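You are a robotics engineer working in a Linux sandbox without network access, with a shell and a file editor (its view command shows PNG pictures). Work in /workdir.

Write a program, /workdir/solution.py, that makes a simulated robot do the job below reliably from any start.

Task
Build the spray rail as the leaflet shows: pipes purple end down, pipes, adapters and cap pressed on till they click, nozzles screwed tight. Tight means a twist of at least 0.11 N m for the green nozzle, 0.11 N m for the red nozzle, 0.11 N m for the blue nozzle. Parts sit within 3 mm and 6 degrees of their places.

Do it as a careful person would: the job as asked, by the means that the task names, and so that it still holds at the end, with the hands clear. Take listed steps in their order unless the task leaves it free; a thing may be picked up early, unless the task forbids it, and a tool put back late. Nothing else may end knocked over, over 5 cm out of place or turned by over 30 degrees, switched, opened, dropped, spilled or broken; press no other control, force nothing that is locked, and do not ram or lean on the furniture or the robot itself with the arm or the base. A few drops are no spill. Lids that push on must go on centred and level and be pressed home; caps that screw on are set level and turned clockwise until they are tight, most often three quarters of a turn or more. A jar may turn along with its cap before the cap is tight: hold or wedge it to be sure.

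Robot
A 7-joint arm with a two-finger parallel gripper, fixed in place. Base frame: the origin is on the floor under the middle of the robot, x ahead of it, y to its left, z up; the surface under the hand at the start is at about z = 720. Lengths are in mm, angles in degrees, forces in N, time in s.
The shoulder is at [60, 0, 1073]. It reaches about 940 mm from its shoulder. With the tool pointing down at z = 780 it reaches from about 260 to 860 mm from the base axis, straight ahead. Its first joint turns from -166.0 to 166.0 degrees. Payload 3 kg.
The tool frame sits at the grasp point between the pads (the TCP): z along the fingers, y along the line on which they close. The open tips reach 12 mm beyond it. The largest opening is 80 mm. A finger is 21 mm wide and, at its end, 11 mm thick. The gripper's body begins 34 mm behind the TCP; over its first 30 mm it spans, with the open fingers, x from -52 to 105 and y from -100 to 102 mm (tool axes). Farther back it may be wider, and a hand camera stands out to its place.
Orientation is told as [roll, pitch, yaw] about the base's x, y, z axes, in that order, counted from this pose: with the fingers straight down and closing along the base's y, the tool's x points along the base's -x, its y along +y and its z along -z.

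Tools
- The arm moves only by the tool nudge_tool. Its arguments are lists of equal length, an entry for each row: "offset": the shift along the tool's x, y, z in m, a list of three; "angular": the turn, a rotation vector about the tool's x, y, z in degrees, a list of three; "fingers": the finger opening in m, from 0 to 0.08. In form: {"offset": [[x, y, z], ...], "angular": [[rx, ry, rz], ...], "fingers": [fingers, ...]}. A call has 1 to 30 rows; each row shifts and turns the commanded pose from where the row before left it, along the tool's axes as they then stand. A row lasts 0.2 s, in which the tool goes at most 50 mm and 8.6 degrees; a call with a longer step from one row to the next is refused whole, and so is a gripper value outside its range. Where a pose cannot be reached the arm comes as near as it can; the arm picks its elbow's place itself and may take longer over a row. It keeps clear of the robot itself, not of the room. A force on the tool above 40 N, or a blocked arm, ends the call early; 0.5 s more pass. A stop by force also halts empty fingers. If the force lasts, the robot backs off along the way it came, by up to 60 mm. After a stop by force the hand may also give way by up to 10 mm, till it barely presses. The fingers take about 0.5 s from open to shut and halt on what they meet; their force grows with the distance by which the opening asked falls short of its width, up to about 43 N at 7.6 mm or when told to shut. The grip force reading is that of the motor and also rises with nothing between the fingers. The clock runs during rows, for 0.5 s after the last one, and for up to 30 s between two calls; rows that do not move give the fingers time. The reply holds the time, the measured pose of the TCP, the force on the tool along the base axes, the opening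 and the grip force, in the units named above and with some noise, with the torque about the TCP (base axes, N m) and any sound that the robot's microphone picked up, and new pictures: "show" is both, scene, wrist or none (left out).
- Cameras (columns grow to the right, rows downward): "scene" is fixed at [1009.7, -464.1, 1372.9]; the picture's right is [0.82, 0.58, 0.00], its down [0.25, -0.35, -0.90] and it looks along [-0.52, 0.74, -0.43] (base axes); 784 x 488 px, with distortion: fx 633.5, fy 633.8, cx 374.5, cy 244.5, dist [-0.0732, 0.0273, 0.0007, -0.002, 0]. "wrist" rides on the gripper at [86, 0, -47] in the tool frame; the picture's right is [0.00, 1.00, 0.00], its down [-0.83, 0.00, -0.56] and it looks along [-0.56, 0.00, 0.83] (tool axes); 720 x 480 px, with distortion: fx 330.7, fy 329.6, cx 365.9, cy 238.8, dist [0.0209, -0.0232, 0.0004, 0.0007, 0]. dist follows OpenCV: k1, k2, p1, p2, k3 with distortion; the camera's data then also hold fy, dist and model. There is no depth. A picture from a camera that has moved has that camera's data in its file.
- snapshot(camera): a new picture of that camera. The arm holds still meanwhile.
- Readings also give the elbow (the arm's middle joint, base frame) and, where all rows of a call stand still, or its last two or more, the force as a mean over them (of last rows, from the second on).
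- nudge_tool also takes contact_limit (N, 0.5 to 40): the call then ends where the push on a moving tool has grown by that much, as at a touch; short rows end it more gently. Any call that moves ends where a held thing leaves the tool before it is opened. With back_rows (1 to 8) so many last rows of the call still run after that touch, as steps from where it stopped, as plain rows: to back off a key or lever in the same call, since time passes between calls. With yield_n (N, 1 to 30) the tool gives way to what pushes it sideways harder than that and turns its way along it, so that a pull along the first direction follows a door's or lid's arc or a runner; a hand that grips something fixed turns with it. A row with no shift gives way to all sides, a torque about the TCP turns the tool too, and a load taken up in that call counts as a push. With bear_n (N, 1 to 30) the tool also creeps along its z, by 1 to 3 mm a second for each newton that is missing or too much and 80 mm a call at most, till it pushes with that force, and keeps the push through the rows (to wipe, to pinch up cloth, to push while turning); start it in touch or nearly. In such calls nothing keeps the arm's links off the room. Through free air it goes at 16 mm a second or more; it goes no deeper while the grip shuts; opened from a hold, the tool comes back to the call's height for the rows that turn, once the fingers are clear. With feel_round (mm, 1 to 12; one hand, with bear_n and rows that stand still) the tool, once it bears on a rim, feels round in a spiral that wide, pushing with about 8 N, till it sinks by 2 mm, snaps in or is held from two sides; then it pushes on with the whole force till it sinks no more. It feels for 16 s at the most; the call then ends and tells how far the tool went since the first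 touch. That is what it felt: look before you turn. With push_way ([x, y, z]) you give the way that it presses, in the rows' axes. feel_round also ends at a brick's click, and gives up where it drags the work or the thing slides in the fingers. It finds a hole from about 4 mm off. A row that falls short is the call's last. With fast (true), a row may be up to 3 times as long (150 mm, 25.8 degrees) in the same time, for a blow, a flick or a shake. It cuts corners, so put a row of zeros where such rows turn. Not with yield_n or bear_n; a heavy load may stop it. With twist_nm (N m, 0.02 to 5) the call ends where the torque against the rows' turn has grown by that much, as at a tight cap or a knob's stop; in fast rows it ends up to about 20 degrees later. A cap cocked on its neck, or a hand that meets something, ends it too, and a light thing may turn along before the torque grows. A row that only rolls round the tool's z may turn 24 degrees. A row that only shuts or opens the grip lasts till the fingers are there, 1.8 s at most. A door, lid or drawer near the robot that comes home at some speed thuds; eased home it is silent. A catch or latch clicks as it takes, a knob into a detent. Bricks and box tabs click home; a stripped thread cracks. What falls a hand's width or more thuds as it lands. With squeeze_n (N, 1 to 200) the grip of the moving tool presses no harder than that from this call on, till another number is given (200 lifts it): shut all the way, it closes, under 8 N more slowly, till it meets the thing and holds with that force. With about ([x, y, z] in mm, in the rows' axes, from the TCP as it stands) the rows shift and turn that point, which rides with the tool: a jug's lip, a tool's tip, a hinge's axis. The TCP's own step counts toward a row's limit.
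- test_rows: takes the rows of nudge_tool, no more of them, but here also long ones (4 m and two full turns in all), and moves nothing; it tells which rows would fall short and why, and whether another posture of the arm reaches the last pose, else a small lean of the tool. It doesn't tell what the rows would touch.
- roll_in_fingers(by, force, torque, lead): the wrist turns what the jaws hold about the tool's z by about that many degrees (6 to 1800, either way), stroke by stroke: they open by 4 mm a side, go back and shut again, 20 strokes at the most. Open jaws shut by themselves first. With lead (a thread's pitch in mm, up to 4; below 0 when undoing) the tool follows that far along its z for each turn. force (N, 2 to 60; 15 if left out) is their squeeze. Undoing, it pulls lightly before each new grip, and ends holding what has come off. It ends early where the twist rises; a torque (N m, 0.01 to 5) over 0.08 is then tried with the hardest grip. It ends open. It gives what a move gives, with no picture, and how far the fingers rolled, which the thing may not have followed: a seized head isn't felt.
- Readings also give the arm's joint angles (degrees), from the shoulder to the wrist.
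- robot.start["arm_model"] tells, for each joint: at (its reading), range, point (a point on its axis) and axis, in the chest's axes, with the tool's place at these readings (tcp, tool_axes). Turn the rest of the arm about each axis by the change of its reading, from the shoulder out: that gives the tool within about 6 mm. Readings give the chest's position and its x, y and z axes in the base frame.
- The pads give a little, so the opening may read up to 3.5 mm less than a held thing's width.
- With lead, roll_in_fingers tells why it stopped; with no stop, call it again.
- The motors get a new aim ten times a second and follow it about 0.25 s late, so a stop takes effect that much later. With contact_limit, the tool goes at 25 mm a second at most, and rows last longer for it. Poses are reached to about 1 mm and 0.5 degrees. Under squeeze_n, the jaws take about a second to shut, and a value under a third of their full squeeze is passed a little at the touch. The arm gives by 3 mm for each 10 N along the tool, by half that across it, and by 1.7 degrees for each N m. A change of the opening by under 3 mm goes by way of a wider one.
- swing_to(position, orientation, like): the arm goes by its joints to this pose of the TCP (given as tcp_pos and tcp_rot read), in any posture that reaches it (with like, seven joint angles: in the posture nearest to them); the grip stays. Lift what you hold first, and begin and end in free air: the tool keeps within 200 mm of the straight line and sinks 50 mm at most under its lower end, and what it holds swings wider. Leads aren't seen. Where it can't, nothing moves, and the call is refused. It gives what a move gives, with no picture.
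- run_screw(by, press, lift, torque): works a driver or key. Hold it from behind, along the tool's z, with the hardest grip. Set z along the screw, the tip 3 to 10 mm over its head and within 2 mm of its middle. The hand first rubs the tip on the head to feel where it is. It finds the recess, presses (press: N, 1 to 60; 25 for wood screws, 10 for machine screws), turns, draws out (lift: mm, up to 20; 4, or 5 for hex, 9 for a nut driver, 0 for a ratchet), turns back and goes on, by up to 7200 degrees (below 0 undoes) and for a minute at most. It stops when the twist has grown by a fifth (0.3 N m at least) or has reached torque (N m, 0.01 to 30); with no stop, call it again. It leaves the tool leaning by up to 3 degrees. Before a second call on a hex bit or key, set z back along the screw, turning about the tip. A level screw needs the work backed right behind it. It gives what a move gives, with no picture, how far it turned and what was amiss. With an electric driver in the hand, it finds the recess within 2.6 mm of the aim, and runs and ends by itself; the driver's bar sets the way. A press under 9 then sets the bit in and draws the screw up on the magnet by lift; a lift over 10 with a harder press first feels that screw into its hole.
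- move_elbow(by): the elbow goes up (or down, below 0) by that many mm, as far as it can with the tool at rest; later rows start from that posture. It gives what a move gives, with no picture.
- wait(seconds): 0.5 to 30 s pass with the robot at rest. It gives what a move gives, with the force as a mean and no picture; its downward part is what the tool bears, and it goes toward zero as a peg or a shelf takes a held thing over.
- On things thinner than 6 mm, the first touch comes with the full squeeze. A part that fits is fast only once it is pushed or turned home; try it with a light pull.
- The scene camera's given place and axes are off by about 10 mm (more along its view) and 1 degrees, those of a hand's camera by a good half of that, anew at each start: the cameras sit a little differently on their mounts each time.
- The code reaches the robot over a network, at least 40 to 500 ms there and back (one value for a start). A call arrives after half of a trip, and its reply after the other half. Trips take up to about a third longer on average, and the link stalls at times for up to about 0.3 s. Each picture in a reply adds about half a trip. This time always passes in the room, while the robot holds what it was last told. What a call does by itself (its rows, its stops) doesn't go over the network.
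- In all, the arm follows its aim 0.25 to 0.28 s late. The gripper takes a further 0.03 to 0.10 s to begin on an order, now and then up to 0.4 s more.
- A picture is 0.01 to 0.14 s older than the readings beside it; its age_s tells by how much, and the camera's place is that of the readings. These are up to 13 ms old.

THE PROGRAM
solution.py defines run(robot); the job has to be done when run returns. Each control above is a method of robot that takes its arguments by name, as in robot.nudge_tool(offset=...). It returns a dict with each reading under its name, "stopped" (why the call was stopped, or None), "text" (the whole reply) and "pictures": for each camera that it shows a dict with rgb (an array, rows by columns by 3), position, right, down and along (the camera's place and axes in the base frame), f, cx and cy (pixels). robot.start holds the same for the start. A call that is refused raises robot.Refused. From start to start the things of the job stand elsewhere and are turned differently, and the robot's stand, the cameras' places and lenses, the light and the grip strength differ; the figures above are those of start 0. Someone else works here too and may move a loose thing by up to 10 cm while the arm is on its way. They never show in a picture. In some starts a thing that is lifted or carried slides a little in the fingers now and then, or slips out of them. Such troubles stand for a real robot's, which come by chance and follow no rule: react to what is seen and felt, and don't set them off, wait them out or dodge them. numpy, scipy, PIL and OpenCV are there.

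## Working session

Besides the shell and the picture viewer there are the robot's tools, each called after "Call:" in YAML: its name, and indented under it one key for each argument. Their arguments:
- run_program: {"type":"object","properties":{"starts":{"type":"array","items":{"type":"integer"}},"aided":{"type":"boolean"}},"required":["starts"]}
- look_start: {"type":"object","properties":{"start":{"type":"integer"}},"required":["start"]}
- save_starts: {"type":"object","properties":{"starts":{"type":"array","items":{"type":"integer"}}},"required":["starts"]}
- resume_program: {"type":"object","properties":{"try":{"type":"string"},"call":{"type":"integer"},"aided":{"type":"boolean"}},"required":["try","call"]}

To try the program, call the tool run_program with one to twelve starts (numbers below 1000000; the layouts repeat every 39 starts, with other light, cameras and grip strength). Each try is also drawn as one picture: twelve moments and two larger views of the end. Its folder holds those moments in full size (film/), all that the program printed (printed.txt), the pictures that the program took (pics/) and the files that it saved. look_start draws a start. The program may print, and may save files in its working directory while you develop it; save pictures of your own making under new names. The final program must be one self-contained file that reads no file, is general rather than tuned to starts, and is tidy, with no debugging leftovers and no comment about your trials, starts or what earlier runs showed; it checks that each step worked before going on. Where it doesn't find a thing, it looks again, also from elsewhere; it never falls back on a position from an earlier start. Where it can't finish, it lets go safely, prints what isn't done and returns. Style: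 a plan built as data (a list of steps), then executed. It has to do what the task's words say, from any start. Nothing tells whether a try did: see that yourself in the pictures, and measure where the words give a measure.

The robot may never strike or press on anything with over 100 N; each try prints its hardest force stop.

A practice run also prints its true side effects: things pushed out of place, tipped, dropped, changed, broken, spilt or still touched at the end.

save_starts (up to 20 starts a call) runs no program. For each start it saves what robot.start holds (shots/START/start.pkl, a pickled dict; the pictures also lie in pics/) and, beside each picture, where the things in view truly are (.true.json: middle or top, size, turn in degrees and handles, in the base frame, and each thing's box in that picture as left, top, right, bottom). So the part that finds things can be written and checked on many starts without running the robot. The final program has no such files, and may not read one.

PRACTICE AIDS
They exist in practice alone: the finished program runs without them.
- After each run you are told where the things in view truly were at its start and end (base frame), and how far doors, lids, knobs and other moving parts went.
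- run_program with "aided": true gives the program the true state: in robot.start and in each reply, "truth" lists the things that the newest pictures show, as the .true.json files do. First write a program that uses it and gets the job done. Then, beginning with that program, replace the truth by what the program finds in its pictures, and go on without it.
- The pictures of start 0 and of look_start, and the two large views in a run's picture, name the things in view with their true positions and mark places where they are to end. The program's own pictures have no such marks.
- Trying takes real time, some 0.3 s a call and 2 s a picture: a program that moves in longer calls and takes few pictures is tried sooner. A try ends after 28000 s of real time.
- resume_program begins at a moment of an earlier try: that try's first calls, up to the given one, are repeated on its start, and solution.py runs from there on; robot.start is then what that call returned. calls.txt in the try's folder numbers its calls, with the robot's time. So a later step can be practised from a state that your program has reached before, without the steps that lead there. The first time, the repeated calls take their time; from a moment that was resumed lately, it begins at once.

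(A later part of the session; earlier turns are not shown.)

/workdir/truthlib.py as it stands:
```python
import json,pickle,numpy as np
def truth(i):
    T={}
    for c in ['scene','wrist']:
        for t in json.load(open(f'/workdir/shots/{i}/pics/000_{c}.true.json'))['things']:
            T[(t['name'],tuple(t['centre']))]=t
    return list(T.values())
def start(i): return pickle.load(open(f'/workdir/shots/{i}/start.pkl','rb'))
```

```bash
cd /workdir && ls && wc -l src/*.py dev.py devlib.py && cat build.sh && cat src/n_work.py
```

```text
V0.pkl
build.sh
calib0.py
cam0.py
dev.py
devlib.py
exp_head.py
lib0.py
lib1.py
meas.py
pics
runs
shots
solution.py
src
start0
t.py
t1.py
t2.py
t_rail.py
truthlib.py
v
x.py
   83 src/a_base.py
  112 src/b_view.py
   74 src/c_rail.py
   64 src/d_calib.py
  114 src/e_shape.py
  128 src/f_fit.py
  143 src/g_bench.py
   92 src/h_parts.py
  121 src/j_plan.py
  120 src/k_arm.py
  170 src/l_scene.py
  162 src/m_hand.py
  297 src/n_work.py
  101 dev.py
   61 devlib.py
 1842 total
#!/bin/bash
# usage: build.sh [extra.py ...]   (dev build with logging)
cd /workdir; cat src/*.py dev.py "$@" > solution.py; python -c "import ast;ast.parse(open('solution.py').read())"
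# ---------------------------------------------------------------- fitting parts

# How far a part's foot goes below the top of the one under it, and how far the hand may lean to fit it.
SEAT_DEPTHS = {"pipe": 19.0, "adapter": 18.2, "cap": 18.5, "screen": 24.2, "nozzle": 12.0}
MOST_LEAN = {"pipe": 30, "adapter": 50, "cap": 50, "screen": 60, "nozzle": 50}
THREAD_LENGTH, THREAD_PITCH = 4.2, 1.5
NOZZLE_GRIP = 14.5
SEATED_TWIST, LEAST_TWIST, AIMED_TWIST = 0.085, 0.125, 0.165


@dataclass(eq=False)
class Joint:
    """A part, the one that it goes on or into, and its pose when it is home."""
    part: Part
    mate: Part
    seat: Pose

    @property
    def depth(self):
        return SEAT_DEPTHS[self.part.shape.kind]

    @property
    def begun(self):
        """Whether the part already rests in or on its mate."""
        pose = self.part.pose
        return bool(pose) and pose.tilt < 10 and np.linalg.norm(pose.foot - self.seat.foot) < self.depth + 5


def upper_end(part):
    """The end of a fitted part that stays in sight."""
    return part.shape.above(part.shape.height - {"pipe": 28, "screen": 2}.get(part.shape.kind, 50))


class Fitter:
    """Puts parts on the rail."""

    def __init__(self, arm, scene):
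        self.arm, self.scene, self.hand = arm, scene, Hand(arm, scene)

    def is_shut_in_later(self, joint, joints):
        """Whether the parts that go on the rail before it would leave the hand too little room at a part."""
        part, earlier = joint.part, joints[:joints.index(joint)]
        built = [thing for other in earlier for thing in replace(other.part, pose=other.seat).obstacles()]
        if min([thing.distance(part.pose.foot + 70 * UP) for thing in built], default=999) > 200:
            return False
        width, obstacles = WIDTHS[part.shape.kind], self.scene.bench.obstacles + built
        easy = [grip for cost, grip in grips(part) if cost < (12 if part.pose.tilt < 45 else 40)]
        return not any(stance.cost < 30 for grip in easy for stance in stances(grip, part.pose, width, obstacles, 0))

    def sight_mate(self, joint, view, pose):
        """Moves a joint's seat to where a picture shows the mate, with the part at a pose in front of it."""
        shape, mate = joint.part.shape, upper_end(joint.mate)
        matcher = Matcher([view], [cylinder(pose, shape.radius + 1, shape.height)] * (pose.foot[2] > joint.seat.foot[2]))
        seen = matcher.fit(mate, joint.mate.pose, level_freedoms(2.5))
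        if matcher.likeness(mate, seen) > LIKELY:
            joint.seat = Pose(at_height(seen.foot, joint.seat.foot[2]), UP)

    def depth_reached(self, joint):
        return joint.depth - joint.part.grip.from_tool(*self.arm.pose).foot[2] + joint.seat.foot[2]

    def offer(self, joint):
        """Fetches a part and sets it into its place with a light push. Gives the hand's stance."""
        arm, part, kind = self.arm, joint.part, joint.part.shape.kind
        short_of_seat = {"screen": 8.0, "nozzle": THREAD_LENGTH}.get(kind, 0.0)
        stance = self.hand.fetch(part, Pose(joint.seat.at(short_of_seat), UP), MOST_LEAN[kind])
        view = self.hand.hover(part, Pose(joint.seat.at(joint.depth), UP), stance.axes)
        self.sight_mate(joint, view, part.grip.from_tool(*arm.pose))
        position, axes = realign(stance.axes, part.grip, joint.seat)
        arm.settle(position + (joint.depth + 5) * UP, axes)
        arm.sounds.clear()
        arm.bear(4 if kind == "screen" else 6, 10)
        if self.depth_reached(joint) < 3 and self.hand.holds(part):
            arm.bear(8, 3, feel_round=4)
        if not self.hand.holds(part):
            raise Trouble("it left the fingers")
        if self.depth_reached(joint) < 2.5:
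            raise Trouble("it did not go in")
        return stance

    def regrip(self, joint):
        """Takes hold of a part that rests in its place. Gives the hand's stance."""
        part = joint.part
        carry = self.hand.plan(part, [joint.seat], 30)
        if not carry:
            raise Trouble("the hand has no room to take it again")
        self.arm.opening = carry.pick.opening
        self.scene.go_to(carry.pick.position + 40 * UP, carry.pick.axes)
        self.hand.close_in(part, carry.pick.position, carry.pick.axes)
        self.arm.sounds.clear()
        return carry.pick

    def ease_off(self):
        """Takes the push off again, so that the hand stays put when it opens."""
        self.arm.bear(1.5, 4 if self.arm.force[2] < 9 else 8)

    def sight_part(self, joint):
        """Looks for a part in its place and notes its pose. Gives its height above the seat, or None."""
        part, shape, view = joint.part, upper_end(joint.part), self.scene.look()
        matcher = Matcher([view])
        pose = matcher.fit(shape, Pose(joint.seat.at(joint.depth / 2), UP), freedoms([(joint.depth / 2 + 4) * UP]))
        pose = matcher.fit(shape, pose, freedoms([2 * view.tool[1][:, 1], 2 * UP]))
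        part.pose = pose if matcher.likeness(shape, pose) > LIKELY else None
        return part.pose and pose.foot[2] - joint.seat.foot[2]

    def confirm(self, joint, highest):
        height = self.sight_part(joint)
        if height is None:
            raise Trouble("it is not to be seen in its place")
        if height > highest:
            raise Trouble(f"it stands {height:.1f} mm too high")

    def resists_pull(self):
        start = self.arm.position[2]
        self.arm.move(self.arm.position + 8 * UP, step=1, contact_limit=5)
        resisted = bool(self.arm.stopped) and self.arm.position[2] < start + 2.5
        self.arm.bear(20, 10)
        self.ease_off()
        return resisted

    def press(self, joint):
        """Presses a pipe, an adapter or the cap on till it clicks."""
        arm = self.arm
        stance = self.regrip(joint) if joint.begun else self.offer(joint)
        for force in (20, 32):
            arm.bear(force, 8)
            if arm.heard("snap", "click"):
                break
        self.ease_off()
        if not arm.heard("snap", "click") and not (self.resists_pull() and self.depth_reached(joint) > joint.depth - 3):
            raise Trouble("it did not click")
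        self.hand.let_go(joint.part, stance.opening)
        self.confirm(joint, 3)

    def drop(self, joint):
        """Lets a screen slide into its adapter; one that sticks is pushed down with the shut fingers."""
        arm = self.arm
        if joint.begun:
            arm.set_fingers(3)
            self.scene.go_to(joint.part.top + 20 * UP, attitude(heading_and_lean(*arm.pose)[0]))
            arm.bear(4, 10)
            self.ease_off()
            arm.opening = 32
            arm.move_freely(arm.position + 55 * UP, step=12)
        else:
            stance = self.offer(joint)
            self.ease_off()
            self.hand.let_go(joint.part, stance.opening)
        self.confirm(joint, 4.5)

    def screw(self, joint):
        """Sets a nozzle on its thread, runs it down stroke by stroke and tightens it."""
        arm, part = self.arm, joint.part
        if not joint.begun:
            stance = self.offer(joint)
            self.ease_off()
            self.hand.let_go(part, stance.opening)
            self.confirm(joint, joint.depth - 2)
        opening, place = WIDTHS["nozzle"] + 12, joint.seat.at(NOZZLE_GRIP)
        first, last = turning_range(place, self.scene.obstacles(part), opening)
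        arm.opening = opening
        self.scene.go_to(place + 40 * UP, attitude(first))
        arm.settle(place + THREAD_LENGTH * UP, attitude(first), 1.5, contact_limit=4)
        turned, seated = 0.0, False
        while not seated:
            if turned > 1800:
                raise Trouble("it keeps turning without getting tight")
            self.grip_nozzle(part, place + max(THREAD_LENGTH - THREAD_PITCH * turned / 360, 0) * UP, first)
            seated = not arm.roll(first - last, 15, bear_n=4, twist_nm=SEATED_TWIST)
            turned += first - arm.heading
            self.hand.open(part, opening)
            arm.roll(arm.heading - first, 23)
        self.grip_nozzle(part, place, first)
        self.tighten(first - last)
        self.hand.let_go(part, opening)
        self.confirm(joint, 2.5)

    def grip_nozzle(self, part, position, heading):
        self.arm.settle(position, attitude(heading), 0.8)
        part.pose = Pose(position - NOZZLE_GRIP * UP, UP)
        self.hand.shut_on(part)

    def tighten(self, sweep):
        """Turns the held nozzle in small steps. Pressing on it keeps the adapter from turning along."""
        arm, twists = self.arm, []
        arm.bear(24, 8)
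        for _ in range(int(min(sweep, 72) / 4)):
            arm.roll(4, 2, bear_n=24)
            twists.append(arm.twist)
            if len(twists) >= 3 and np.mean(twists[-3:]) > AIMED_TWIST:
                break
        self.ease_off()
        if max(np.mean(twists[-3:]), np.mean(twists[-6:])) < LEAST_TWIST:
            self.hand.let_go(self.scene.load, WIDTHS["nozzle"] + 12)
            raise Trouble(f"it took a twist of only {np.mean(twists[-6:]):.2f} N m")

    def recover(self, joint):
        """After a trouble: frees the hand, and finds out where the part is now."""
        arm, hand, load = self.arm, self.hand, self.scene.load
        if load and hand.holds(load):
            try:
                hand.lift()
                return hand.put_aside(load)
            except Trouble as trouble:
                print(f"{load.name}: {trouble}")
                load = self.scene.load
        near = arm.position
        arm.set_fingers(max(arm.opening, arm.gap + 12, 32))
        arm.move(*raised(*arm.pose, arm.position[2] + 40), step=10)
        if load:
            load.grip = None
        if not joint.part.pose and np.linalg.norm((near - joint.seat.foot)[:2]) < 60:
            self.sight_part(joint)
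        for part in {joint.part, load} - {None}:
            if not part.pose:
                self.scene.find(part, near)


# ---------------------------------------------------------------- the plan

@dataclass(frozen=True)
class Step:
    """What to do with a part, and at which socket, counted from the inlet."""
    action: str
    part: str
    socket: int


PLAN = [
    Step("press", "short riser", 1), Step("press", "long riser", 0),
    Step("press", "stub pipe", 3), Step("press", "medium riser", 2),
    Step("press", "purple adapter", 1), Step("press", "black adapter", 0), Step("press", "grey adapter", 2),
    Step("drop", "first screen", 0), Step("drop", "second screen", 1), Step("drop", "third screen", 2),
    Step("screw", "red nozzle", 1), Step("screw", "blue nozzle", 2), Step("screw", "green nozzle", 0),
    Step("press", "flush cap", 3),
]
ATTEMPTS = 6


def kit():
    """The parts by name. Of the two charcoal adapters, the darker is listed first."""
    charcoal = adapter("charcoal")
    parts = [Part(name, pipe(length), "purple")
             for name, length in (("long riser", 125), ("medium riser", 100), ("short riser", 75), ("stub pipe", 52))]
    parts += [Part("purple adapter", adapter("purple"), "purple"), Part("black adapter", charcoal, "charcoal"),
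              Part("grey adapter", charcoal, "charcoal"), Part("flush cap", CAP, "white")]
    parts += [Part(f"{paint} nozzle", nozzle(paint), paint) for paint in ("red", "green", "blue")]
    parts += [Part(f"{number} screen", SCREEN, "yellow") for number in ("first", "second", "third")]
    return {part.name: part for part in parts}


def joints_of(plan, parts, bench):
    """For each step, the joint that it makes. A nozzle's seat is counted from the screen, but it goes on the adapter."""
    tops = [Part("socket", SOCKET, "white", Pose(at_height(floor, SOCKET_RIM_Z - SOCKET.height), UP))
            for floor in bench.sockets]
    heights, joints = [SOCKET_RIM_Z] * len(tops), []
    for step in plan:
        part = parts[step.part]
        seat = Pose(at_height(bench.sockets[step.socket], heights[step.socket] - SEAT_DEPTHS[part.shape.kind]), UP)
        joints.append(Joint(part, tops[step.socket], seat))
        heights[step.socket] = seat.foot[2] + part.shape.height
        if part.shape.kind != "screen":
            tops[step.socket] = part
    return joints


def execute(step, joint, fitter):
    for _ in range(ATTEMPTS):
        try:
            if not joint.part.pose:
                break
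            getattr(fitter, step.action)(joint)
            joint.part.pose, joint.part.fitted = joint.seat, True
            return
        except Trouble as trouble:
            print(f"{step.part}: {trouble}")
            fitter.recover(joint)
    raise Trouble(f"the {step.part} could not be fitted")


def run(robot):
    arm, parts = Arm(robot), kit()
    scene = Scene(arm, list(parts.values()))
    try:
        scene.survey()
        fitter = Fitter(arm, scene)
        joints = joints_of(PLAN, parts, scene.bench)
        for joint in joints:
            if joint.part.pose and fitter.is_shut_in_later(joint, joints):
                fitter.hand.restage(joint.part)
        for step, joint in zip(PLAN, joints):
            execute(step, joint, fitter)
    except Trouble as trouble:
        print(f"Stopped: {trouble}")
    arm.set_fingers(max(arm.opening, 40))
    arm.move(*raised(*arm.pose, 1050), step=20)
    left = [step.part for step in PLAN if not parts[step.part].fitted]
    print(f"Not done: {', '.join(left)}" if left else "The spray rail is built.")
```

```bash
cd /workdir && cat src/l_scene.py src/m_hand.py
```

```text
# ---------------------------------------------------------------- keeping track of the bench

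# Camera places for a survey: u, v, height over the table, heading from the rail's v, tilt from straight down.
SURVEY = [(-230, -290, 330, 0, 20), (-270, -30, 350, -70, 15), (-20, -120, 340, -50, 0), (0, -340, 300, 0, 45),
          (230, -290, 330, 10, 20), (280, -50, 350, 80, 15), (150, 80, 350, 160, 15), (-150, 80, 350, 160, 15),
          (-60, -120, 350, 90, 30), (0, -130, 280, 0, 30)]
LOOKING_Z = 970.0


def raised(position, axes, z):
    """A pose lifted to a height, or as near to it as the arm reaches."""
    while z > position[2] and reach_margin(at_height(position, z), axes) < 0:
        z -= 5
    return at_height(position, max(z, position[2])), axes


class Scene:
    """What is known of the bench and of each part, the looking that keeps it true, and the ways across it."""

    def __init__(self, arm, parts):
        self.arm, self.parts = arm, parts
        self.calibration = None
        self.bench = None

    @property
    def load(self):
        return next((part for part in self.parts if part.grip), None)

    def missing(self):
        return [part for part in self.parts if not part.pose and not part.grip]

    def loose(self):
        return [part for part in self.parts if part.pose and not part.fitted]

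    def part_obstacles(self, *without):
        return [thing for part in self.parts if part.pose and part not in without for thing in part.obstacles()]

    def obstacles(self, *without):
        return self.bench.obstacles + self.part_obstacles(*without)

    def matcher(self, views, *without):
        return Matcher(views, self.bench.rail_body + self.part_obstacles(*without))

    def is_open_way(self, poses):
        """Whether the hand and its load pass everything, and stay above all that may be moved meanwhile."""
        tallest = max([RAIL_BOARD_Z + 60] + [RAIL_BOARD_Z + part.shape.height for part in self.parts if not part.fitted])
        obstacles, load = self.obstacles() + [slab(self.bench.rail, 2000, 2000, tallest - 8)], self.load
        for position, axes in poses:
            if room(position, axes, obstacles, self.arm.opening or 35) < 12:
                return False
            if load:
                core = load.grip.from_tool(position, axes).at(np.linspace(0, load.shape.height, 6)[:, None])
                if min(thing.distance(core).min() for thing in obstacles) < load.shape.radius + 8:
                    return False
        return True

    def go_over(self, position, axes):
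        """Rises as far as needed and crosses to above a pose."""
        for z in np.arange(800, 1200, 15):
            start, end = raised(*self.arm.pose, z), raised(position, axes, z)
            if self.is_open_way([start] + poses_between(start, end, 25)):
                break
        else:
            raise Trouble("there is no open way across the bench")
        if start[0][2] > self.arm.position[2] + 1:
            self.arm.move_freely(*start, step=30)
        self.arm.move_freely(*end)

    def go_to(self, position, axes):
        self.go_over(position, axes)
        if self.arm.position[2] > position[2] + 8:
            self.arm.move_freely(position, axes, step=25)

    def look(self):
        view = self.arm.picture()
        return view.correct(*self.calibration) if self.calibration else view

    def look_from(self, camera, heading, tilt):
        """A wrist picture from as near to a viewpoint high over the work as the arm reaches."""
        outward = bearing(camera - SHOULDER)
        heading = outward + np.clip((heading - outward + 135) % 360 - 135, -90, 180)
        easy = at_height(SHOULDER + 480 * level(outward), camera[2])
        for share in np.linspace(0, 1, 21):
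            position, axes = camera_pose(camera + share * (easy - camera), heading, tilt)
            position[2] = max(position[2], LOOKING_Z)
            if reach_margin(position, axes) > 5 and (not self.bench or room(position, axes, self.obstacles()) > 15):
                break
        (self.go_to if self.bench else self.arm.move_freely)(position, axes)
        return self.look()

    def survey_views(self, rail, shift=0.0):
        return [self.look_from(rail.point(u + shift, v, TABLE_Z + height), rail.angle + 90 + heading, tilt)
                for u, v, height, heading, tilt in SURVEY]

    def find_rail_roughly(self):
        """Looks where the fixed camera shows the rail, and failing that all round."""
        score, rail = find_rail(View(self.arm.robot.start["pictures"]["scene"]))
        viewpoints = [(rail.point(0, -150, TABLE_Z + 350), rail.angle + 90)] if rail else []
        viewpoints += [(at_height(480 * level(angle), TABLE_Z + 350), angle) for angle in (60, 30, 0, -30, -60)]
        for camera, heading in viewpoints:
            view = self.look_from(camera, heading, 15)
            score, rail = find_rail(view)
            if score > 0.65:
                return view, rail
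        raise Trouble("the rail is nowhere in view")

    def survey(self):
        """Calibrates the hand's camera, measures the bench and finds the parts."""
        first, rail = self.find_rail_roughly()
        views = [first] + self.survey_views(rail)
        matches = Matches(views)
        self.calibration = (matches.mount_error(), np.median([view.cast for view in views], 0))
        views = [view.correct(*self.calibration) for view in views]
        self.bench = Bench(views, rail, matches.points(self.calibration[0]))
        self.search(views)
        if self.missing():
            self.search(self.survey_views(self.bench.rail, 70))

    def search(self, views):
        search(views, self.bench, self.missing(), self.part_obstacles())
        twins = [part for part in self.loose() if part.paint == "charcoal"]
        if len(twins) == 2 and twins[0].lightness > twins[1].lightness:
            twins[0].pose, twins[1].pose = twins[1].pose, twins[0].pose
            twins[0].lightness, twins[1].lightness = twins[1].lightness, twins[0].lightness

    def find(self, part, near):
        """Looks for a part from three sides of where it was last, and then all over the bench."""
        part.pose = part.grip = None
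        self.arm.opening = 80
        outward = bearing(near - SHOULDER)
        self.search([self.look_from(at_height(near, TABLE_Z + 330) - 110 * level(heading), heading, 12)
                     for heading in outward + np.array([-80, 40, 160])])
        for shift in (0, 70):
            if not part.pose:
                self.search(self.survey_views(self.bench.rail, shift))

    def check(self):
        """Takes a picture and follows the loose parts that it shows well. Tells whether all were still there."""
        view, gone = self.look(), []
        for part in self.loose():
            matcher = self.matcher([view], part)
            if any(seen.share > 0.7 and seen.scale > 0.8 for seen in matcher.sightings(part.shape, part.pose)):
                pose = matcher.fit(part.shape, part.pose, rest_freedoms(part.pose, 3))
                score = matcher.likeness(part.shape, pose)
                if score < 0.14:
                    gone.append((part, part.pose.at(part.shape.height / 2)))
                elif score > LIKELY and np.linalg.norm(view.position - pose.foot) < 260:
                    part.pose = pose
        for part, _ in gone:
            part.pose = None
        for part, place in gone:
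            if not part.pose:
                self.find(part, place)
        return not gone

    def free_spots(self, near):
        """Places on the table with room all round and in easy reach, the best first."""
        (left, right), (front, _) = self.bench.limits
        places = self.bench.rail.grid((left + 100, right - 100), (front + 70, 60), 20, TABLE_Z).reshape(-1, 3)
        things = [thing for thing in self.obstacles() if thing.top > TABLE_Z + 1]
        space = np.min([thing.distance(places + z * UP) for thing in things for z in (5, 40)], 0)
        stretch = np.abs(np.linalg.norm((places - SHOULDER)[:, :2], axis=1) - 500)
        cost = np.maximum(130 - space, 0) + np.maximum(stretch - 90, 0) + 0.05 * np.linalg.norm(places - near, axis=1)
        spots = []
        for index in np.argsort(cost):
            if space[index] > 45 and all(np.linalg.norm(places[index] - spot) > 90 for spot in spots):
                spots.append(places[index])
        return spots[:3]


# ---------------------------------------------------------------- fetching parts

HOVER = 40.0


@dataclass
class Carry:
    """How to take a part somewhere: the grip, the hand's stances at both ends, and the pose that is aimed at."""
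    cost: float
    grip: Pose
    pick: Stance
    place: Stance
    target: Pose
    easing: float


class Hand:
    """Takes hold of parts, carries them and lets them go."""

    def __init__(self, arm, scene):
        self.arm, self.scene = arm, scene

    def reachable(self, options):
        """The first of the best few stances that the arm can get into and out of."""
        return next((stance for stance in options[:5] if self.arm.can_reach(
            raised(stance.position, stance.axes, stance.position[2] + 130), (stance.position, stance.axes))), None)

    def plan(self, part, targets, most_lean, most_easing=0.0):
        """The least awkward way to take a part to one of some poses, if there is any."""
        obstacles, width, best = self.scene.obstacles(part), WIDTHS[part.shape.kind], None
        for grip_cost, grip in grips(part):
            endings = [(target, easing, abs(angle_between(grip.axis, -UP) - easing - target.tilt))
                       for target in targets for easing in np.unique([0, most_easing / 2, most_easing])]
            endings = [(grip_cost + slant_cost(lean) + 2 * easing, target, easing)
                       for target, easing, lean in endings if lean <= most_lean + 0.1]
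            picks = None
            for cost, target, easing in sorted(endings, key=lambda ending: ending[0]):
                if best and cost >= best.cost:
                    break
                picks = stances(grip, part.pose, width, obstacles, 130) if picks is None else picks
                places = picks and stances(eased(grip, easing), target, width, obstacles, 60)
                if places and not (best and cost + picks[0].cost + places[0].cost >= best.cost):
                    pick, place = self.reachable(picks), self.reachable(places)
                    if pick and place and not (best and cost + pick.cost + place.cost >= best.cost):
                        best = Carry(cost + pick.cost + place.cost, grip, pick, place, target, easing)
        return best

    def holds(self, part):
        width = WIDTHS[part.shape.kind]
        return self.arm.opening == 0 and 0.5 * width < self.arm.gap < width + 2.5

    def take(self, part, grip, stance):
        """Goes to a part, looks at it twice on the way down and shuts the fingers on it."""
        arm, scene = self.arm, self.scene
        scene.go_over(stance.position + 110 * UP, stance.axes)
        arm.opening = stance.opening
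        for height in (55, 0):
            if not scene.check():
                raise Trouble("something has been moved")
            position, axes = realign(stance.axes, grip, part.pose)
            if height:
                arm.move_freely(position + height * UP, axes, step=15)
        self.close_in(part, position, axes)

    def close_in(self, part, position, axes):
        self.arm.settle(position + 22 * UP, axes, 2.0, contact_limit=4)
        self.arm.settle(position, axes, 1.0, contact_limit=4)
        self.shut_on(part)

    def shut_on(self, part):
        self.arm.set_fingers(0, squeeze_n=15 if part.shape.kind == "screen" else 200)
        if not self.holds(part):
            raise Trouble(f"the fingers shut to {self.arm.gap:.0f} mm")
        grip = part.pose.in_tool(*self.arm.pose)
        part.grip, part.pose = Pose(grip.foot * [1, 0, 1], unit(grip.axis * [1, 0, 1])), None

    def lift(self):
        """Draws the held part straight up, off any peg."""
        if not self.arm.move(self.arm.position + 26 * UP, step=5, contact_limit=12):
            raise Trouble("it did not come up freely")

    def hover(self, part, pose, axes, easing=0.0):
        """Holds the part above a pose and sees whether it has slid in the fingers. Gives the picture."""
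        self.scene.go_to(*realign(axes, eased(part.grip, easing), Pose(pose.at(0) + HOVER * UP, pose.axis)))
        view = self.scene.look()
        if not self.holds(part):
            raise Trouble("it is no longer in the fingers")
        matcher, (position, axes), shape = Matcher([view]), self.arm.pose, part.shape
        expected, fits = part.grip.from_tool(position, axes), []
        along, across, pivot = expected.axis, np.cross(axes[:, 1], expected.axis), axes[:, 1]
        lever = expected.at(shape.height / 2) - position
        for trust, shifts, turns in ((1.0, [1.2 * across], []), (0.93, [12 * along], []), (0.85, [12 * along], [12 * pivot]),
                                     (0.72, [10 * across, 16 * along], [30 * pivot])):
            pose = matcher.fit(shape, expected, freedoms(shifts, turns, lever), 4)
            fits.append((trust * matcher.likeness(shape, pose), pose))
        score, pose = max(fits, key=lambda fit: fit[0])
        if score < 0.08:
            raise Trouble("it does not sit properly in the fingers")
        part.grip = pose.in_tool(position, axes)
        return view

    def open(self, part, opening):
        part.pose, part.grip = part.grip.from_tool(*self.arm.pose), None
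        self.arm.set_fingers(opening)

    def let_go(self, part, opening):
        """Opens the fingers where they are and rises clear of the part."""
        self.open(part, opening)
        self.arm.move_freely(self.arm.position + 55 * UP, step=12)

    def set_down(self, part, target, stance, easing):
        """Puts the held part on the table and sees where it has come to rest."""
        self.hover(part, target, stance.axes, easing)
        position, axes = realign(stance.axes, eased(part.grip, easing), target)
        self.arm.move_freely(position + 20 * UP, axes, step=10)
        self.arm.move(position - 2 * UP * (target.tilt < 45), axes, step=2, contact_limit=3.5)
        self.let_go(part, stance.opening)
        part.pose = Pose(at_height(part.pose.foot, TABLE_Z + part.shape.radius * (target.tilt > 45)), target.axis)
        self.scene.check()

    def restage(self, part):
        """Moves a part to a free place, upright, or lying if it stood on its head. Tells whether it could."""
        shape = part.shape
        rests = [(0, UP)] if part.pose.tilt < 135 else [(18, level(angle)) for angle in range(0, 360, 45)]
        most_easing = 0.4 * np.degrees(np.arctan2(2 * shape.corners[1, 0], shape.height)) * (part.pose.tilt > 45)
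        for spot in self.scene.free_spots(part.pose.foot):
            carry = self.plan(part, [Pose(spot + z * UP, axis) for z, axis in rests], 62, most_easing)
            if carry:
                self.take(part, carry.grip, carry.pick)
                self.lift()
                self.set_down(part, carry.target, carry.place, carry.easing)
                return True
        return False

    def put_aside(self, part):
        """Stands the held part on a free place."""
        for spot in self.scene.free_spots(self.arm.position):
            target = Pose(spot, UP)
            stance = self.reachable(stances(part.grip, target, WIDTHS[part.shape.kind], self.scene.obstacles(), 60))
            if stance:
                return self.set_down(part, target, stance, 0)
        raise Trouble("there is no place to put it down")

    def make_room_round(self, part):
        neighbours = [(np.linalg.norm(other.pose.foot - part.pose.foot), other) for other in self.scene.loose()]
        neighbours = sorted([pair for pair in neighbours if pair[1] is not part], key=lambda pair: pair[0])
        if not any(distance < 130 and self.restage(other) for distance, other in neighbours):
            raise Trouble("the hand has no room to take it")

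    def fetch(self, part, seat, most_lean):
        """Takes a part in a grip that suits its seat, moving it or its neighbours first if need be."""
        for _ in range(4):
            carry = self.plan(part, [seat], most_lean)
            if carry:
                self.take(part, carry.grip, carry.pick)
                self.lift()
                return carry.place
            if not self.restage(part):
                self.make_room_round(part)
        raise Trouble("it cannot be taken in a grip that suits its place")
```

```bash
cd /workdir && cat src/a_base.py src/b_view.py src/c_rail.py src/d_calib.py src/e_shape.py
```

```text
"""Builds the spray rail: pipes, adapters, screens, nozzles and cap, in the order of the leaflet.

Lengths are in mm, angles in degrees, forces in N. Every part is a solid of revolution; its pose is
the middle of its lower end (its foot) and the direction of its axis.
"""
import copy
from dataclasses import dataclass, replace

import cv2
import numpy as np
from scipy.optimize import least_squares
from scipy.spatial.transform import Rotation

UP = np.array([0.0, 0.0, 1.0])
TOOL_DOWN = np.diag([-1.0, 1.0, -1.0])
SHOULDER = np.array([60.0, 0.0, 1073.0])
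TABLE_Z = 720.0


class Trouble(Exception):
    """A step did not work out; the text says what was seen or felt."""


# ---------------------------------------------------------------- geometry

def unit(v):
    return v / np.maximum(np.linalg.norm(v, axis=-1, keepdims=True), 1e-9)


def turn(vector):
    return Rotation.from_rotvec(vector, degrees=True).as_matrix()


def turn_vector(matrix):
    return Rotation.from_matrix(matrix).as_rotvec(degrees=True)


def level(angle):
    """The horizontal unit vector at this angle from the base's x."""
    return np.array([np.cos(np.radians(angle)), np.sin(np.radians(angle)), 0.0])


def bearing(v):
    return np.degrees(np.arctan2(v[1], v[0]))


def angle_between(a, b):
    return np.degrees(np.arctan2(np.linalg.norm(np.cross(a, b)), a @ b))


def shortest_turn(a, b):
    """The rotation vector that takes direction a to direction b."""
    return unit(np.cross(a, b)) * angle_between(a, b)


def at_height(point, z):
    return np.array([point[0], point[1], z], float)


def attitude(heading, pitch=0.0):
    """Tool axes: the hand's camera looks towards the heading; a positive pitch lifts the camera."""
    return turn(heading * UP) @ turn([0.0, pitch, 0.0]) @ TOOL_DOWN


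def heading_and_lean(position, axes):
    """Splits tool axes into a heading, unwrapped to suit the last joint, and a lean from the vertical."""
    lean = shortest_turn(-UP, axes[:, 2])
    heading = turn_vector(turn(-lean) @ axes @ TOOL_DOWN)[2]
    outward = bearing(position - SHOULDER)
    return outward + (heading - outward + 135) % 360 - 135, lean


def reach_margin(position, axes):
    """How far (mm, or degrees for the last joint) a pose is inside what the arm can do."""
    flange = position - 207 * axes[:, 2] - SHOULDER
    along = flange @ axes[:, 2]
    across = np.linalg.norm(flange - along * axes[:, 2])
    stretch = np.hypot(along, across - 88)
    heading = heading_and_lean(position, axes)[0] - bearing(position - SHOULDER)
    inner = min(np.linalg.norm(flange[:2]), np.linalg.norm((position - SHOULDER)[:2])) - 240
    return min(705 - stretch, inner, heading + 105, 195 - heading)


# ---------------------------------------------------------------- pictures

CAMERA_MOUNT = np.array([85.8, 0.0, -47.5])
CAMERA_SLANT = 34.2


class View:
    """A picture with its camera. tool is the hand's pose and gap its opening, for a wrist picture."""

    def __init__(self, picture, tool=None, gap=80.0):
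        self.rgb = picture["rgb"]
        self.position = np.array(picture["position"], float)
        left, _, right = np.linalg.svd(np.array([picture["right"], picture["down"], picture["along"]]).T)
        self.axes = left @ right
        self.lens = np.array([[picture["f"], 0, picture["cx"]],
                              [0, picture.get("fy", picture["f"]), picture["cy"]], [0, 0, 1.0]])
        self.distortion = np.array(picture.get("dist", np.zeros(5)), float)
        self.tool, self.gap = tool, gap
        self.usable = np.ones(self.rgb.shape[:2], np.uint8)
        if tool is not None:
            self.mask_fingers(14)
        smooth = cv2.GaussianBlur(self.rgb.astype(np.float32), (0, 0), 0.7)
        logs = np.log(smooth + 10)
        typical = np.median(logs[self.usable > 0], 0)
        self.colours, self.cast = logs - typical, typical - typical.mean()
        self.edges = edge_tensor(smooth)

    def correct(self, mount_error, cast):
        """Allows for the camera's colour cast and the error of its mount (a shift and a turn in its own axes)."""
        self.colours, self.cast = self.colours + (self.cast - cast), cast
        self.position = self.position + self.axes @ mount_error[:3]
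        self.axes = self.axes @ turn(mount_error[3:])
        self.mask_fingers(4)
        return self

    def mask_fingers(self, margin):
        self.usable[:] = 1
        position, axes = self.tool
        for side in (-1, 1):
            for block in FINGER_BLOCKS:
                corners = block_points(block, 100) + [0, self.gap / 2, 0]
                self.hide(position + (corners * [1, side, 1]) @ axes.T, margin)

    def hide(self, corners, margin):
        """Leaves out the part of the picture that a convex thing with these corners covers."""
        outline = cv2.convexHull(self.project(corners, limit=False).clip(-5000, 5000).round().astype(np.int32))
        cv2.fillConvexPoly(self.usable, outline, 0)
        cv2.polylines(self.usable, [outline], True, 0, 2 * margin + 1)

    def project(self, points, limit=True):
        """Pixels of base-frame points; with limit, those far outside the lens's field get a far-off pixel."""
        local = (np.asarray(points, float) - self.position) @ self.axes
        depth = np.maximum(local[..., 2], 1e-3)
        x, y = local[..., 0] / depth, local[..., 1] / depth
        r2 = np.minimum(x * x + y * y, 2.2)
        k1, k2, p1, p2, k3 = self.distortion
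        gain = 1 + r2 * (k1 + r2 * (k2 + r2 * k3))
        u = x * gain + 2 * p1 * x * y + p2 * (r2 + 2 * x * x)
        v = y * gain + p1 * (r2 + 2 * y * y) + 2 * p2 * x * y
        pixels = np.stack([u, v], -1) * np.diag(self.lens)[:2] + self.lens[:2, 2]
        if limit:
            pixels[r2 >= 2.2] = -1000
        return pixels

    def rays(self, pixels):
        """Sight lines in the camera's axes, at depth 1."""
        flat = cv2.undistortPoints(np.asarray(pixels, float).reshape(-1, 1, 2), self.lens, self.distortion)
        return np.c_[flat.reshape(-1, 2), np.ones(len(flat))]

    def on_level(self, pixels, z):
        rays = self.rays(pixels) @ self.axes.T
        return self.position + rays * (z - self.position[2]) / np.minimum(rays[:, 2:], -1e-3)

    def sample(self, image, pixels):
        grid = pixels.astype(np.float32).reshape(-1, pixels.shape[-2], 2)
        values = cv2.remap(image, grid, None, cv2.INTER_LINEAR, borderMode=cv2.BORDER_REPLICATE)
        return values.reshape(pixels.shape[:-1] + image.shape[2:])

    def shows(self, pixels):
        rows, columns = self.usable.shape
        x, y = pixels[..., 0].round().astype(int), pixels[..., 1].round().astype(int)
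        inside = (x > 1) & (x < columns - 2) & (y > 1) & (y < rows - 2)
        return inside & (self.usable[y.clip(0, rows - 1), x.clip(0, columns - 1)] > 0)


def edge_tensor(image):
    """The colour gradient's products (xx, xy, yy), scaled so that a clear edge peaks near 1."""
    light = cv2.GaussianBlur(image, (0, 0), 3) + 25
    across, down = (cv2.Sobel(image, -1, *order) / (8 * light) for order in ((1, 0), (0, 1)))
    tensor = np.stack([across * across, across * down, down * down], -1).mean(2)
    peak = cv2.dilate(np.sqrt(tensor[..., 0] + tensor[..., 2]), np.ones((5, 5)))
    return tensor / (peak[..., None] + 0.02) ** 2


def camera_pose(position, heading, tilt):
    """The tool pose that puts the hand's camera at a position, looking tilt degrees up from straight down."""
    axes = attitude(heading, CAMERA_SLANT - tilt)
    return position - axes @ CAMERA_MOUNT, axes


# A block is (x from, x to, y from, y to, z from, z to) in tool axes; a finger's y counts from its pad.
FINGER_BLOCKS = [(-10.5, 10.5, 0, 12, -9, 12), (-10.5, 10.5, 8, 19, -17, -7), (-10.5, 10.5, 12, 27, -36, -16)]


def block_points(block, spacing):
    """Points on the faces of a block, at most this far apart."""
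    low, high = np.reshape(block, (3, 2)).T
    ticks = [np.linspace(a, b, int(np.ceil((b - a) / spacing)) + 1) for a, b in zip(low, high)]
    points = np.stack(np.meshgrid(*ticks), -1).reshape(-1, 3)
    return points[((points == low) | (points == high)).any(1)]


# ---------------------------------------------------------------- finding the rail

SOCKET_OFFSETS = (-135.0, -45.0, 45.0, 135.0)
SOCKET_RIM_Z, SOCKET_FLOOR_Z, RAIL_BOARD_Z = 797.0, 778.0, 738.0


@dataclass
class Frame:
    """A place and a direction on the table. For the rail, u runs from the inlet and v away from its label."""
    middle: np.ndarray
    angle: float

    def point(self, u, v, z=TABLE_Z):
        u, v, z = (np.asarray(c, float)[..., None] for c in (u, v, z))
        return at_height(self.middle, 0) + u * level(self.angle) + v * level(self.angle + 90) + z * UP

    def local(self, points):
        offset = np.asarray(points) - self.middle
        return offset @ level(self.angle), offset @ level(self.angle + 90)

    @property
    def axes(self):
        return turn(self.angle * UP)

    def grid(self, u_range, v_range, step, z):
        return self.point(*np.meshgrid(np.arange(*u_range, step), np.arange(*v_range, step)), z)


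def woodiness(colours):
    """1 for the colour of wood or brass, 0 for grey."""
    red, green, blue = np.moveaxis(colours, -1, 0)
    return np.clip((red - blue - 0.2) / 0.2, 0, 1) * np.clip((green - blue - 0.05) / 0.1, 0, 1)


def rail_evidence(view, plane, extent, step):
    """Maps of how much each place looks like a socket's mouth and like the rail's board."""
    pixels = view.project(plane.grid(extent, extent, step, SOCKET_RIM_Z))
    light = view.sample(view.colours, pixels).mean(-1)
    radius = np.hypot(*np.mgrid[-7:8, -7:8]) * step
    rim, hole = np.exp(-((radius - 15.2) / 2) ** 2), 1.0 * (radius < 10)
    mouth = cv2.filter2D(light, -1, rim / rim.sum() - hole / hole.sum()).clip(-0.2, 0.6) / 0.6
    mouth[~view.shows(pixels)] = 0
    pixels = view.project(plane.grid(extent, extent, step, RAIL_BOARD_Z))
    wood = woodiness(view.sample(view.colours, pixels)) * view.shows(pixels)
    return cv2.dilate(mouth, np.ones((2, 2))), cv2.blur(wood.astype(np.float32), (3, 3))


def find_rail(view):
    """The best place for four mouths in a row over a wooden board, and a score from 0 to 1."""
    step, extent = 3.0, (-1000, 1000)
    plane = Frame(np.zeros(3), 0.0)
    mouth, wood = rail_evidence(view, plane, extent, step)
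    rows, columns = np.nonzero(mouth > 0.3)
    first = plane.point(extent[0] + step * columns, extent[0] + step * rows)

    def values(image, points):
        cells = ((points[..., :2] - extent[0]) / step).round().astype(int).clip(0, len(image) - 1)
        return image[cells[..., 1], cells[..., 0]]

    best = (0.0, None)
    for angle in np.arange(-180, 180, 1.0):
        row = Frame(np.zeros(3), angle)
        middles = first - row.point(SOCKET_OFFSETS[1], 0, 0)
        distance = middles @ level(angle + 90)
        middles = middles[(distance > 300) & (np.linalg.norm(middles[:, :2], axis=1) < 950), None]
        if len(middles):
            mouths = values(mouth, middles + row.point(SOCKET_OFFSETS, 0, 0))
            strips = [values(wood, middles + row.point(np.arange(-180, 181, 30), v, 0)).mean(1) for v in (-34, 34)]
            scores = 0.3 * mouths.mean(1) + 0.3 * mouths.min(1) + 0.4 * np.maximum(*strips)
            if scores.max() > best[0]:
                best = (scores.max(), Frame(middles[scores.argmax(), 0], angle))
    return best


# ---------------------------------------------------------------- the hand camera's mount

def features(view):
    """Sight lines, descriptions and sizes of the corners and spots in a picture."""
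    grey = cv2.cvtColor(view.rgb, cv2.COLOR_RGB2GRAY)
    finder = cv2.SIFT_create(1500, contrastThreshold=0.015, enable_precise_upscale=True)
    spots, looks = finder.detectAndCompute(grey, view.usable)
    if len(spots) < 2:
        raise Trouble("the hand's camera shows nothing")
    return (view.rays([spot.pt for spot in spots]), np.sqrt(looks / looks.sum(1, keepdims=True)),
            np.array([spot.size for spot in spots]))


class Matches:
    """Spots that show in two pictures each."""

    def __init__(self, views):
        found = [features(view) for view in views]
        pairs = []
        for i, j in zip(*np.triu_indices(len(views), 1)):
            if np.linalg.norm(views[i].position - views[j].position) > 40:
                likeness = found[i][1] @ found[j][1].T
                other, (second, best) = likeness.argmax(1), np.sort(likeness, 1)[:, -2:].T
                mutual = likeness.argmax(0)[other] == np.arange(len(other))
                for k in np.nonzero(mutual & (1 - best < 0.7 * (1 - second)))[0]:
                    pairs.append([i, j, *found[i][0][k], *found[j][0][other[k]], found[i][2][k]])
        if len(pairs) < 100:
            raise Trouble("the pictures have too little in common to calibrate the camera")
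        pairs = np.array(pairs)
        self.index = pairs[:, :2].astype(int).T
        self.rays = np.stack([pairs[:, 2:5], pairs[:, 5:8]])
        self.weight = views[0].lens[0, 0] / np.hypot(1, pairs[:, 8] / 6)
        self.axes = np.array([view.axes for view in views])
        self.positions = np.array([view.position for view in views])

    def sight_lines(self, mount_error):
        axes = (self.axes @ turn(mount_error[3:]))[self.index]
        origins = (self.positions + self.axes @ mount_error[:3])[self.index]
        return origins, np.einsum("snij,snj->sni", axes, self.rays), axes

    def misses(self, mount_error):
        """By how many pixels each pair of sight lines fails to meet."""
        origins, rays, axes = self.sight_lines(mount_error)
        normals = np.cross(origins[1] - origins[0], rays[::-1])
        slopes = np.einsum("snij,sni->snj", axes, normals)[..., :2]
        return self.weight * (rays[0] * normals[0]).sum(1) / np.sqrt((slopes ** 2).sum((0, 2)) + 1e-9)

    def mount_error(self):
        error = np.zeros(6)
        for tolerance in (4, 1.5, 0.5, 0.3):
            error = least_squares(self.misses, error, loss="cauchy", f_scale=tolerance).x
        return error

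    def points(self, mount_error):
        """Where the sight lines meet, for the pairs that agree."""
        origins, rays, _ = self.sight_lines(mount_error)
        rays = unit(rays)
        normal = np.cross(rays[0], rays[1])
        spread = (normal ** 2).sum(1)
        depth = (np.cross(origins[1] - origins[0], rays[1]) * normal).sum(1) / np.maximum(spread, 1e-9)
        good = (np.abs(self.misses(mount_error)) < 0.7) & (spread > 0.03) & (depth > 100)
        return (origins[0] + depth[:, None] * rays[0])[good]


# ---------------------------------------------------------------- the parts' shapes

class Shape:
    """A solid of revolution. Its section is a ring of (radius, height, paint of the face that begins there)."""

    def __init__(self, kind, section):
        self.kind = kind
        self.corners = np.array([corner[:2] for corner in section], float)
        self.paints = [corner[2] for corner in section]
        self.radius, self.height = self.corners.max(0)
        solid = np.zeros((5 * int(self.height + 4), 5 * int(self.radius + 3)), np.uint8)
        cv2.fillPoly(solid, [(5 * (self.corners + [0, 2])).round().astype(np.int32)], 1)
        self.solid = cv2.erode(solid, np.ones((3, 3), np.uint8))
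        self.faces = list(zip(self.corners, np.roll(self.corners, -1, 0), self.paints))
        self.lowest = -1.0
        angles, samples = np.linspace(0, 2 * np.pi, 14, endpoint=False), []
        for number, (start, end, paint) in enumerate(self.faces):
            normals = revolve(unit(end - start)[::-1] * [1, -1], angles)
            shares = np.linspace(0, 1, int(min(np.linalg.norm(end - start) / 5, 5)) + 3)[1:-1] if paint else []
            samples += [np.c_[revolve(start + s * (end - start), angles), normals, 0 * angles + number] for s in shares]
        samples = np.vstack(samples)
        self.surface, self.normals, self.face_numbers = samples[:, :3], samples[:, 3:6], samples[:, 6].astype(int)

    def above(self, height):
        """The same shape, hidden up to this height."""
        shape = copy.copy(self)
        shape.lowest = height
        return shape

    def in_sight(self, points, eye):
        """Which of its own points the solid does not hide from the eye."""
        steps = np.geomspace(0.8, np.hypot(self.height, 2 * self.radius), 24)[:, None, None]
        along = points + steps * unit(eye - points)
        rows = (5 * (along[..., 2] + 2)).round().astype(int).clip(0, self.solid.shape[0] - 1)
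        columns = (5 * np.hypot(along[..., 0], along[..., 1])).round().astype(int).clip(0, self.solid.shape[1] - 1)
        return ~self.solid[rows, columns].any(0) & (points[:, 2] > self.lowest)

    def outline(self, eye):
        """Points and directions of the rims and flanks seen from an eye in the shape's own x-z plane."""
        points, directions = [], []
        for start, end, _ in self.faces:
            if start[0] > 0:
                angles = np.linspace(0, 2 * np.pi, int(12 + 1.6 * start[0]), endpoint=False)
                points.append(revolve(start, angles))
                directions.append(revolve([1, 0], angles + np.pi / 2))
            widening, rise = end - start
            if rise > 0:
                grazing = (start[0] + widening / rise * (eye[2] - start[1])) / max(eye[0], 1e-3)
                shares = np.linspace(0, 1, int(min(rise / 2.5, 14)) + 3)[1:-1, None]
                for angle in (np.arccos(grazing), -np.arccos(grazing)) if abs(grazing) < 1 else ():
                    points.append(revolve(start + shares * (end - start), angle))
                    directions.append(revolve(unit(end - start) + 0 * shares, angle))
        points, directions = np.vstack(points), np.vstack(directions)
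        seen = self.in_sight(points, eye)
        return points[seen], directions[seen]

    def patches(self, eye):
        """Points on the painted faces that turn towards the eye, with the numbers of these faces."""
        seen = (self.normals * unit(eye - self.surface)).sum(1) > 0.15
        seen[seen] = self.in_sight(self.surface[seen], eye)
        return self.surface[seen], self.face_numbers[seen]


def revolve(corners, angles):
    radius, height, angles = np.broadcast_arrays(*np.moveaxis(np.asarray(corners, float), -1, 0), angles)
    return np.stack([radius * np.cos(angles), radius * np.sin(angles), height], -1)


def pipe(length):
    return Shape("pipe", [(10.2, 0, None), (13.35, 0, "purple"), (13.35, 24, "white"), (13.35, length, "white"),
                          (10.2, length, "hollow")])


def adapter(paint):
    return Shape("adapter", [(13.4, 0, paint), (15.7, 0, paint), (15.7, 22.5, paint), (8.4, 27.5, paint),
                             (8.9, 42, None), (5.8, 42, "dark"), (5.8, 19, None), (13.4, 19, None)])


def nozzle(paint):
    return Shape("nozzle", [(9.3, 0, paint), (11.7, 0, paint), (11.7, 17.2, paint), (6.1, 17.2, None),
                            (6.1, 20.7, None), (8.9, 20.7, paint), (8.9, 23.6, paint), (1.9, 23.6, None),
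                            (0, 23.6, None), (0, 12, None), (9.3, 12, None)])


SCREEN = Shape("screen", [(0, 0, "yellow"), (5.5, 0, "yellow"), (5.5, 24.4, "yellow"), (7.8, 24.4, "yellow"),
                          (7.8, 26, "yellow"), (4.3, 26, "dark"), (4.3, 2, "dark"), (0, 2, None)])
CAP = Shape("cap", [(13.4, 0, "white"), (16.7, 0, "white"), (16.7, 25.4, "white"), (15.3, 27, "white"),
                    (0, 27, None), (0, 19, None), (13.4, 19, None)])
SOCKET = Shape("socket", [(13.4, 0, None), (16.7, 0, None), (16.7, 4, "white"), (13.4, 4, "hollow")])


@dataclass
class Pose:
    foot: np.ndarray
    axis: np.ndarray

    def at(self, height):
        return self.foot + height * self.axis

    def in_tool(self, position, axes):
        return Pose((self.foot - position) @ axes, self.axis @ axes)

    def from_tool(self, position, axes):
        return Pose(position + axes @ self.foot, axes @ self.axis)

    @property
    def tilt(self):
        return angle_between(self.axis, UP)

    def facing(self, eye):
        """Axes of the shape whose x-z plane holds the eye, and the eye in these axes."""
        side = unit(np.cross(self.axis, eye - self.foot + 1e-3))
        axes = np.c_[np.cross(side, self.axis), side, self.axis]
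        return axes, (eye - self.foot) @ axes
```

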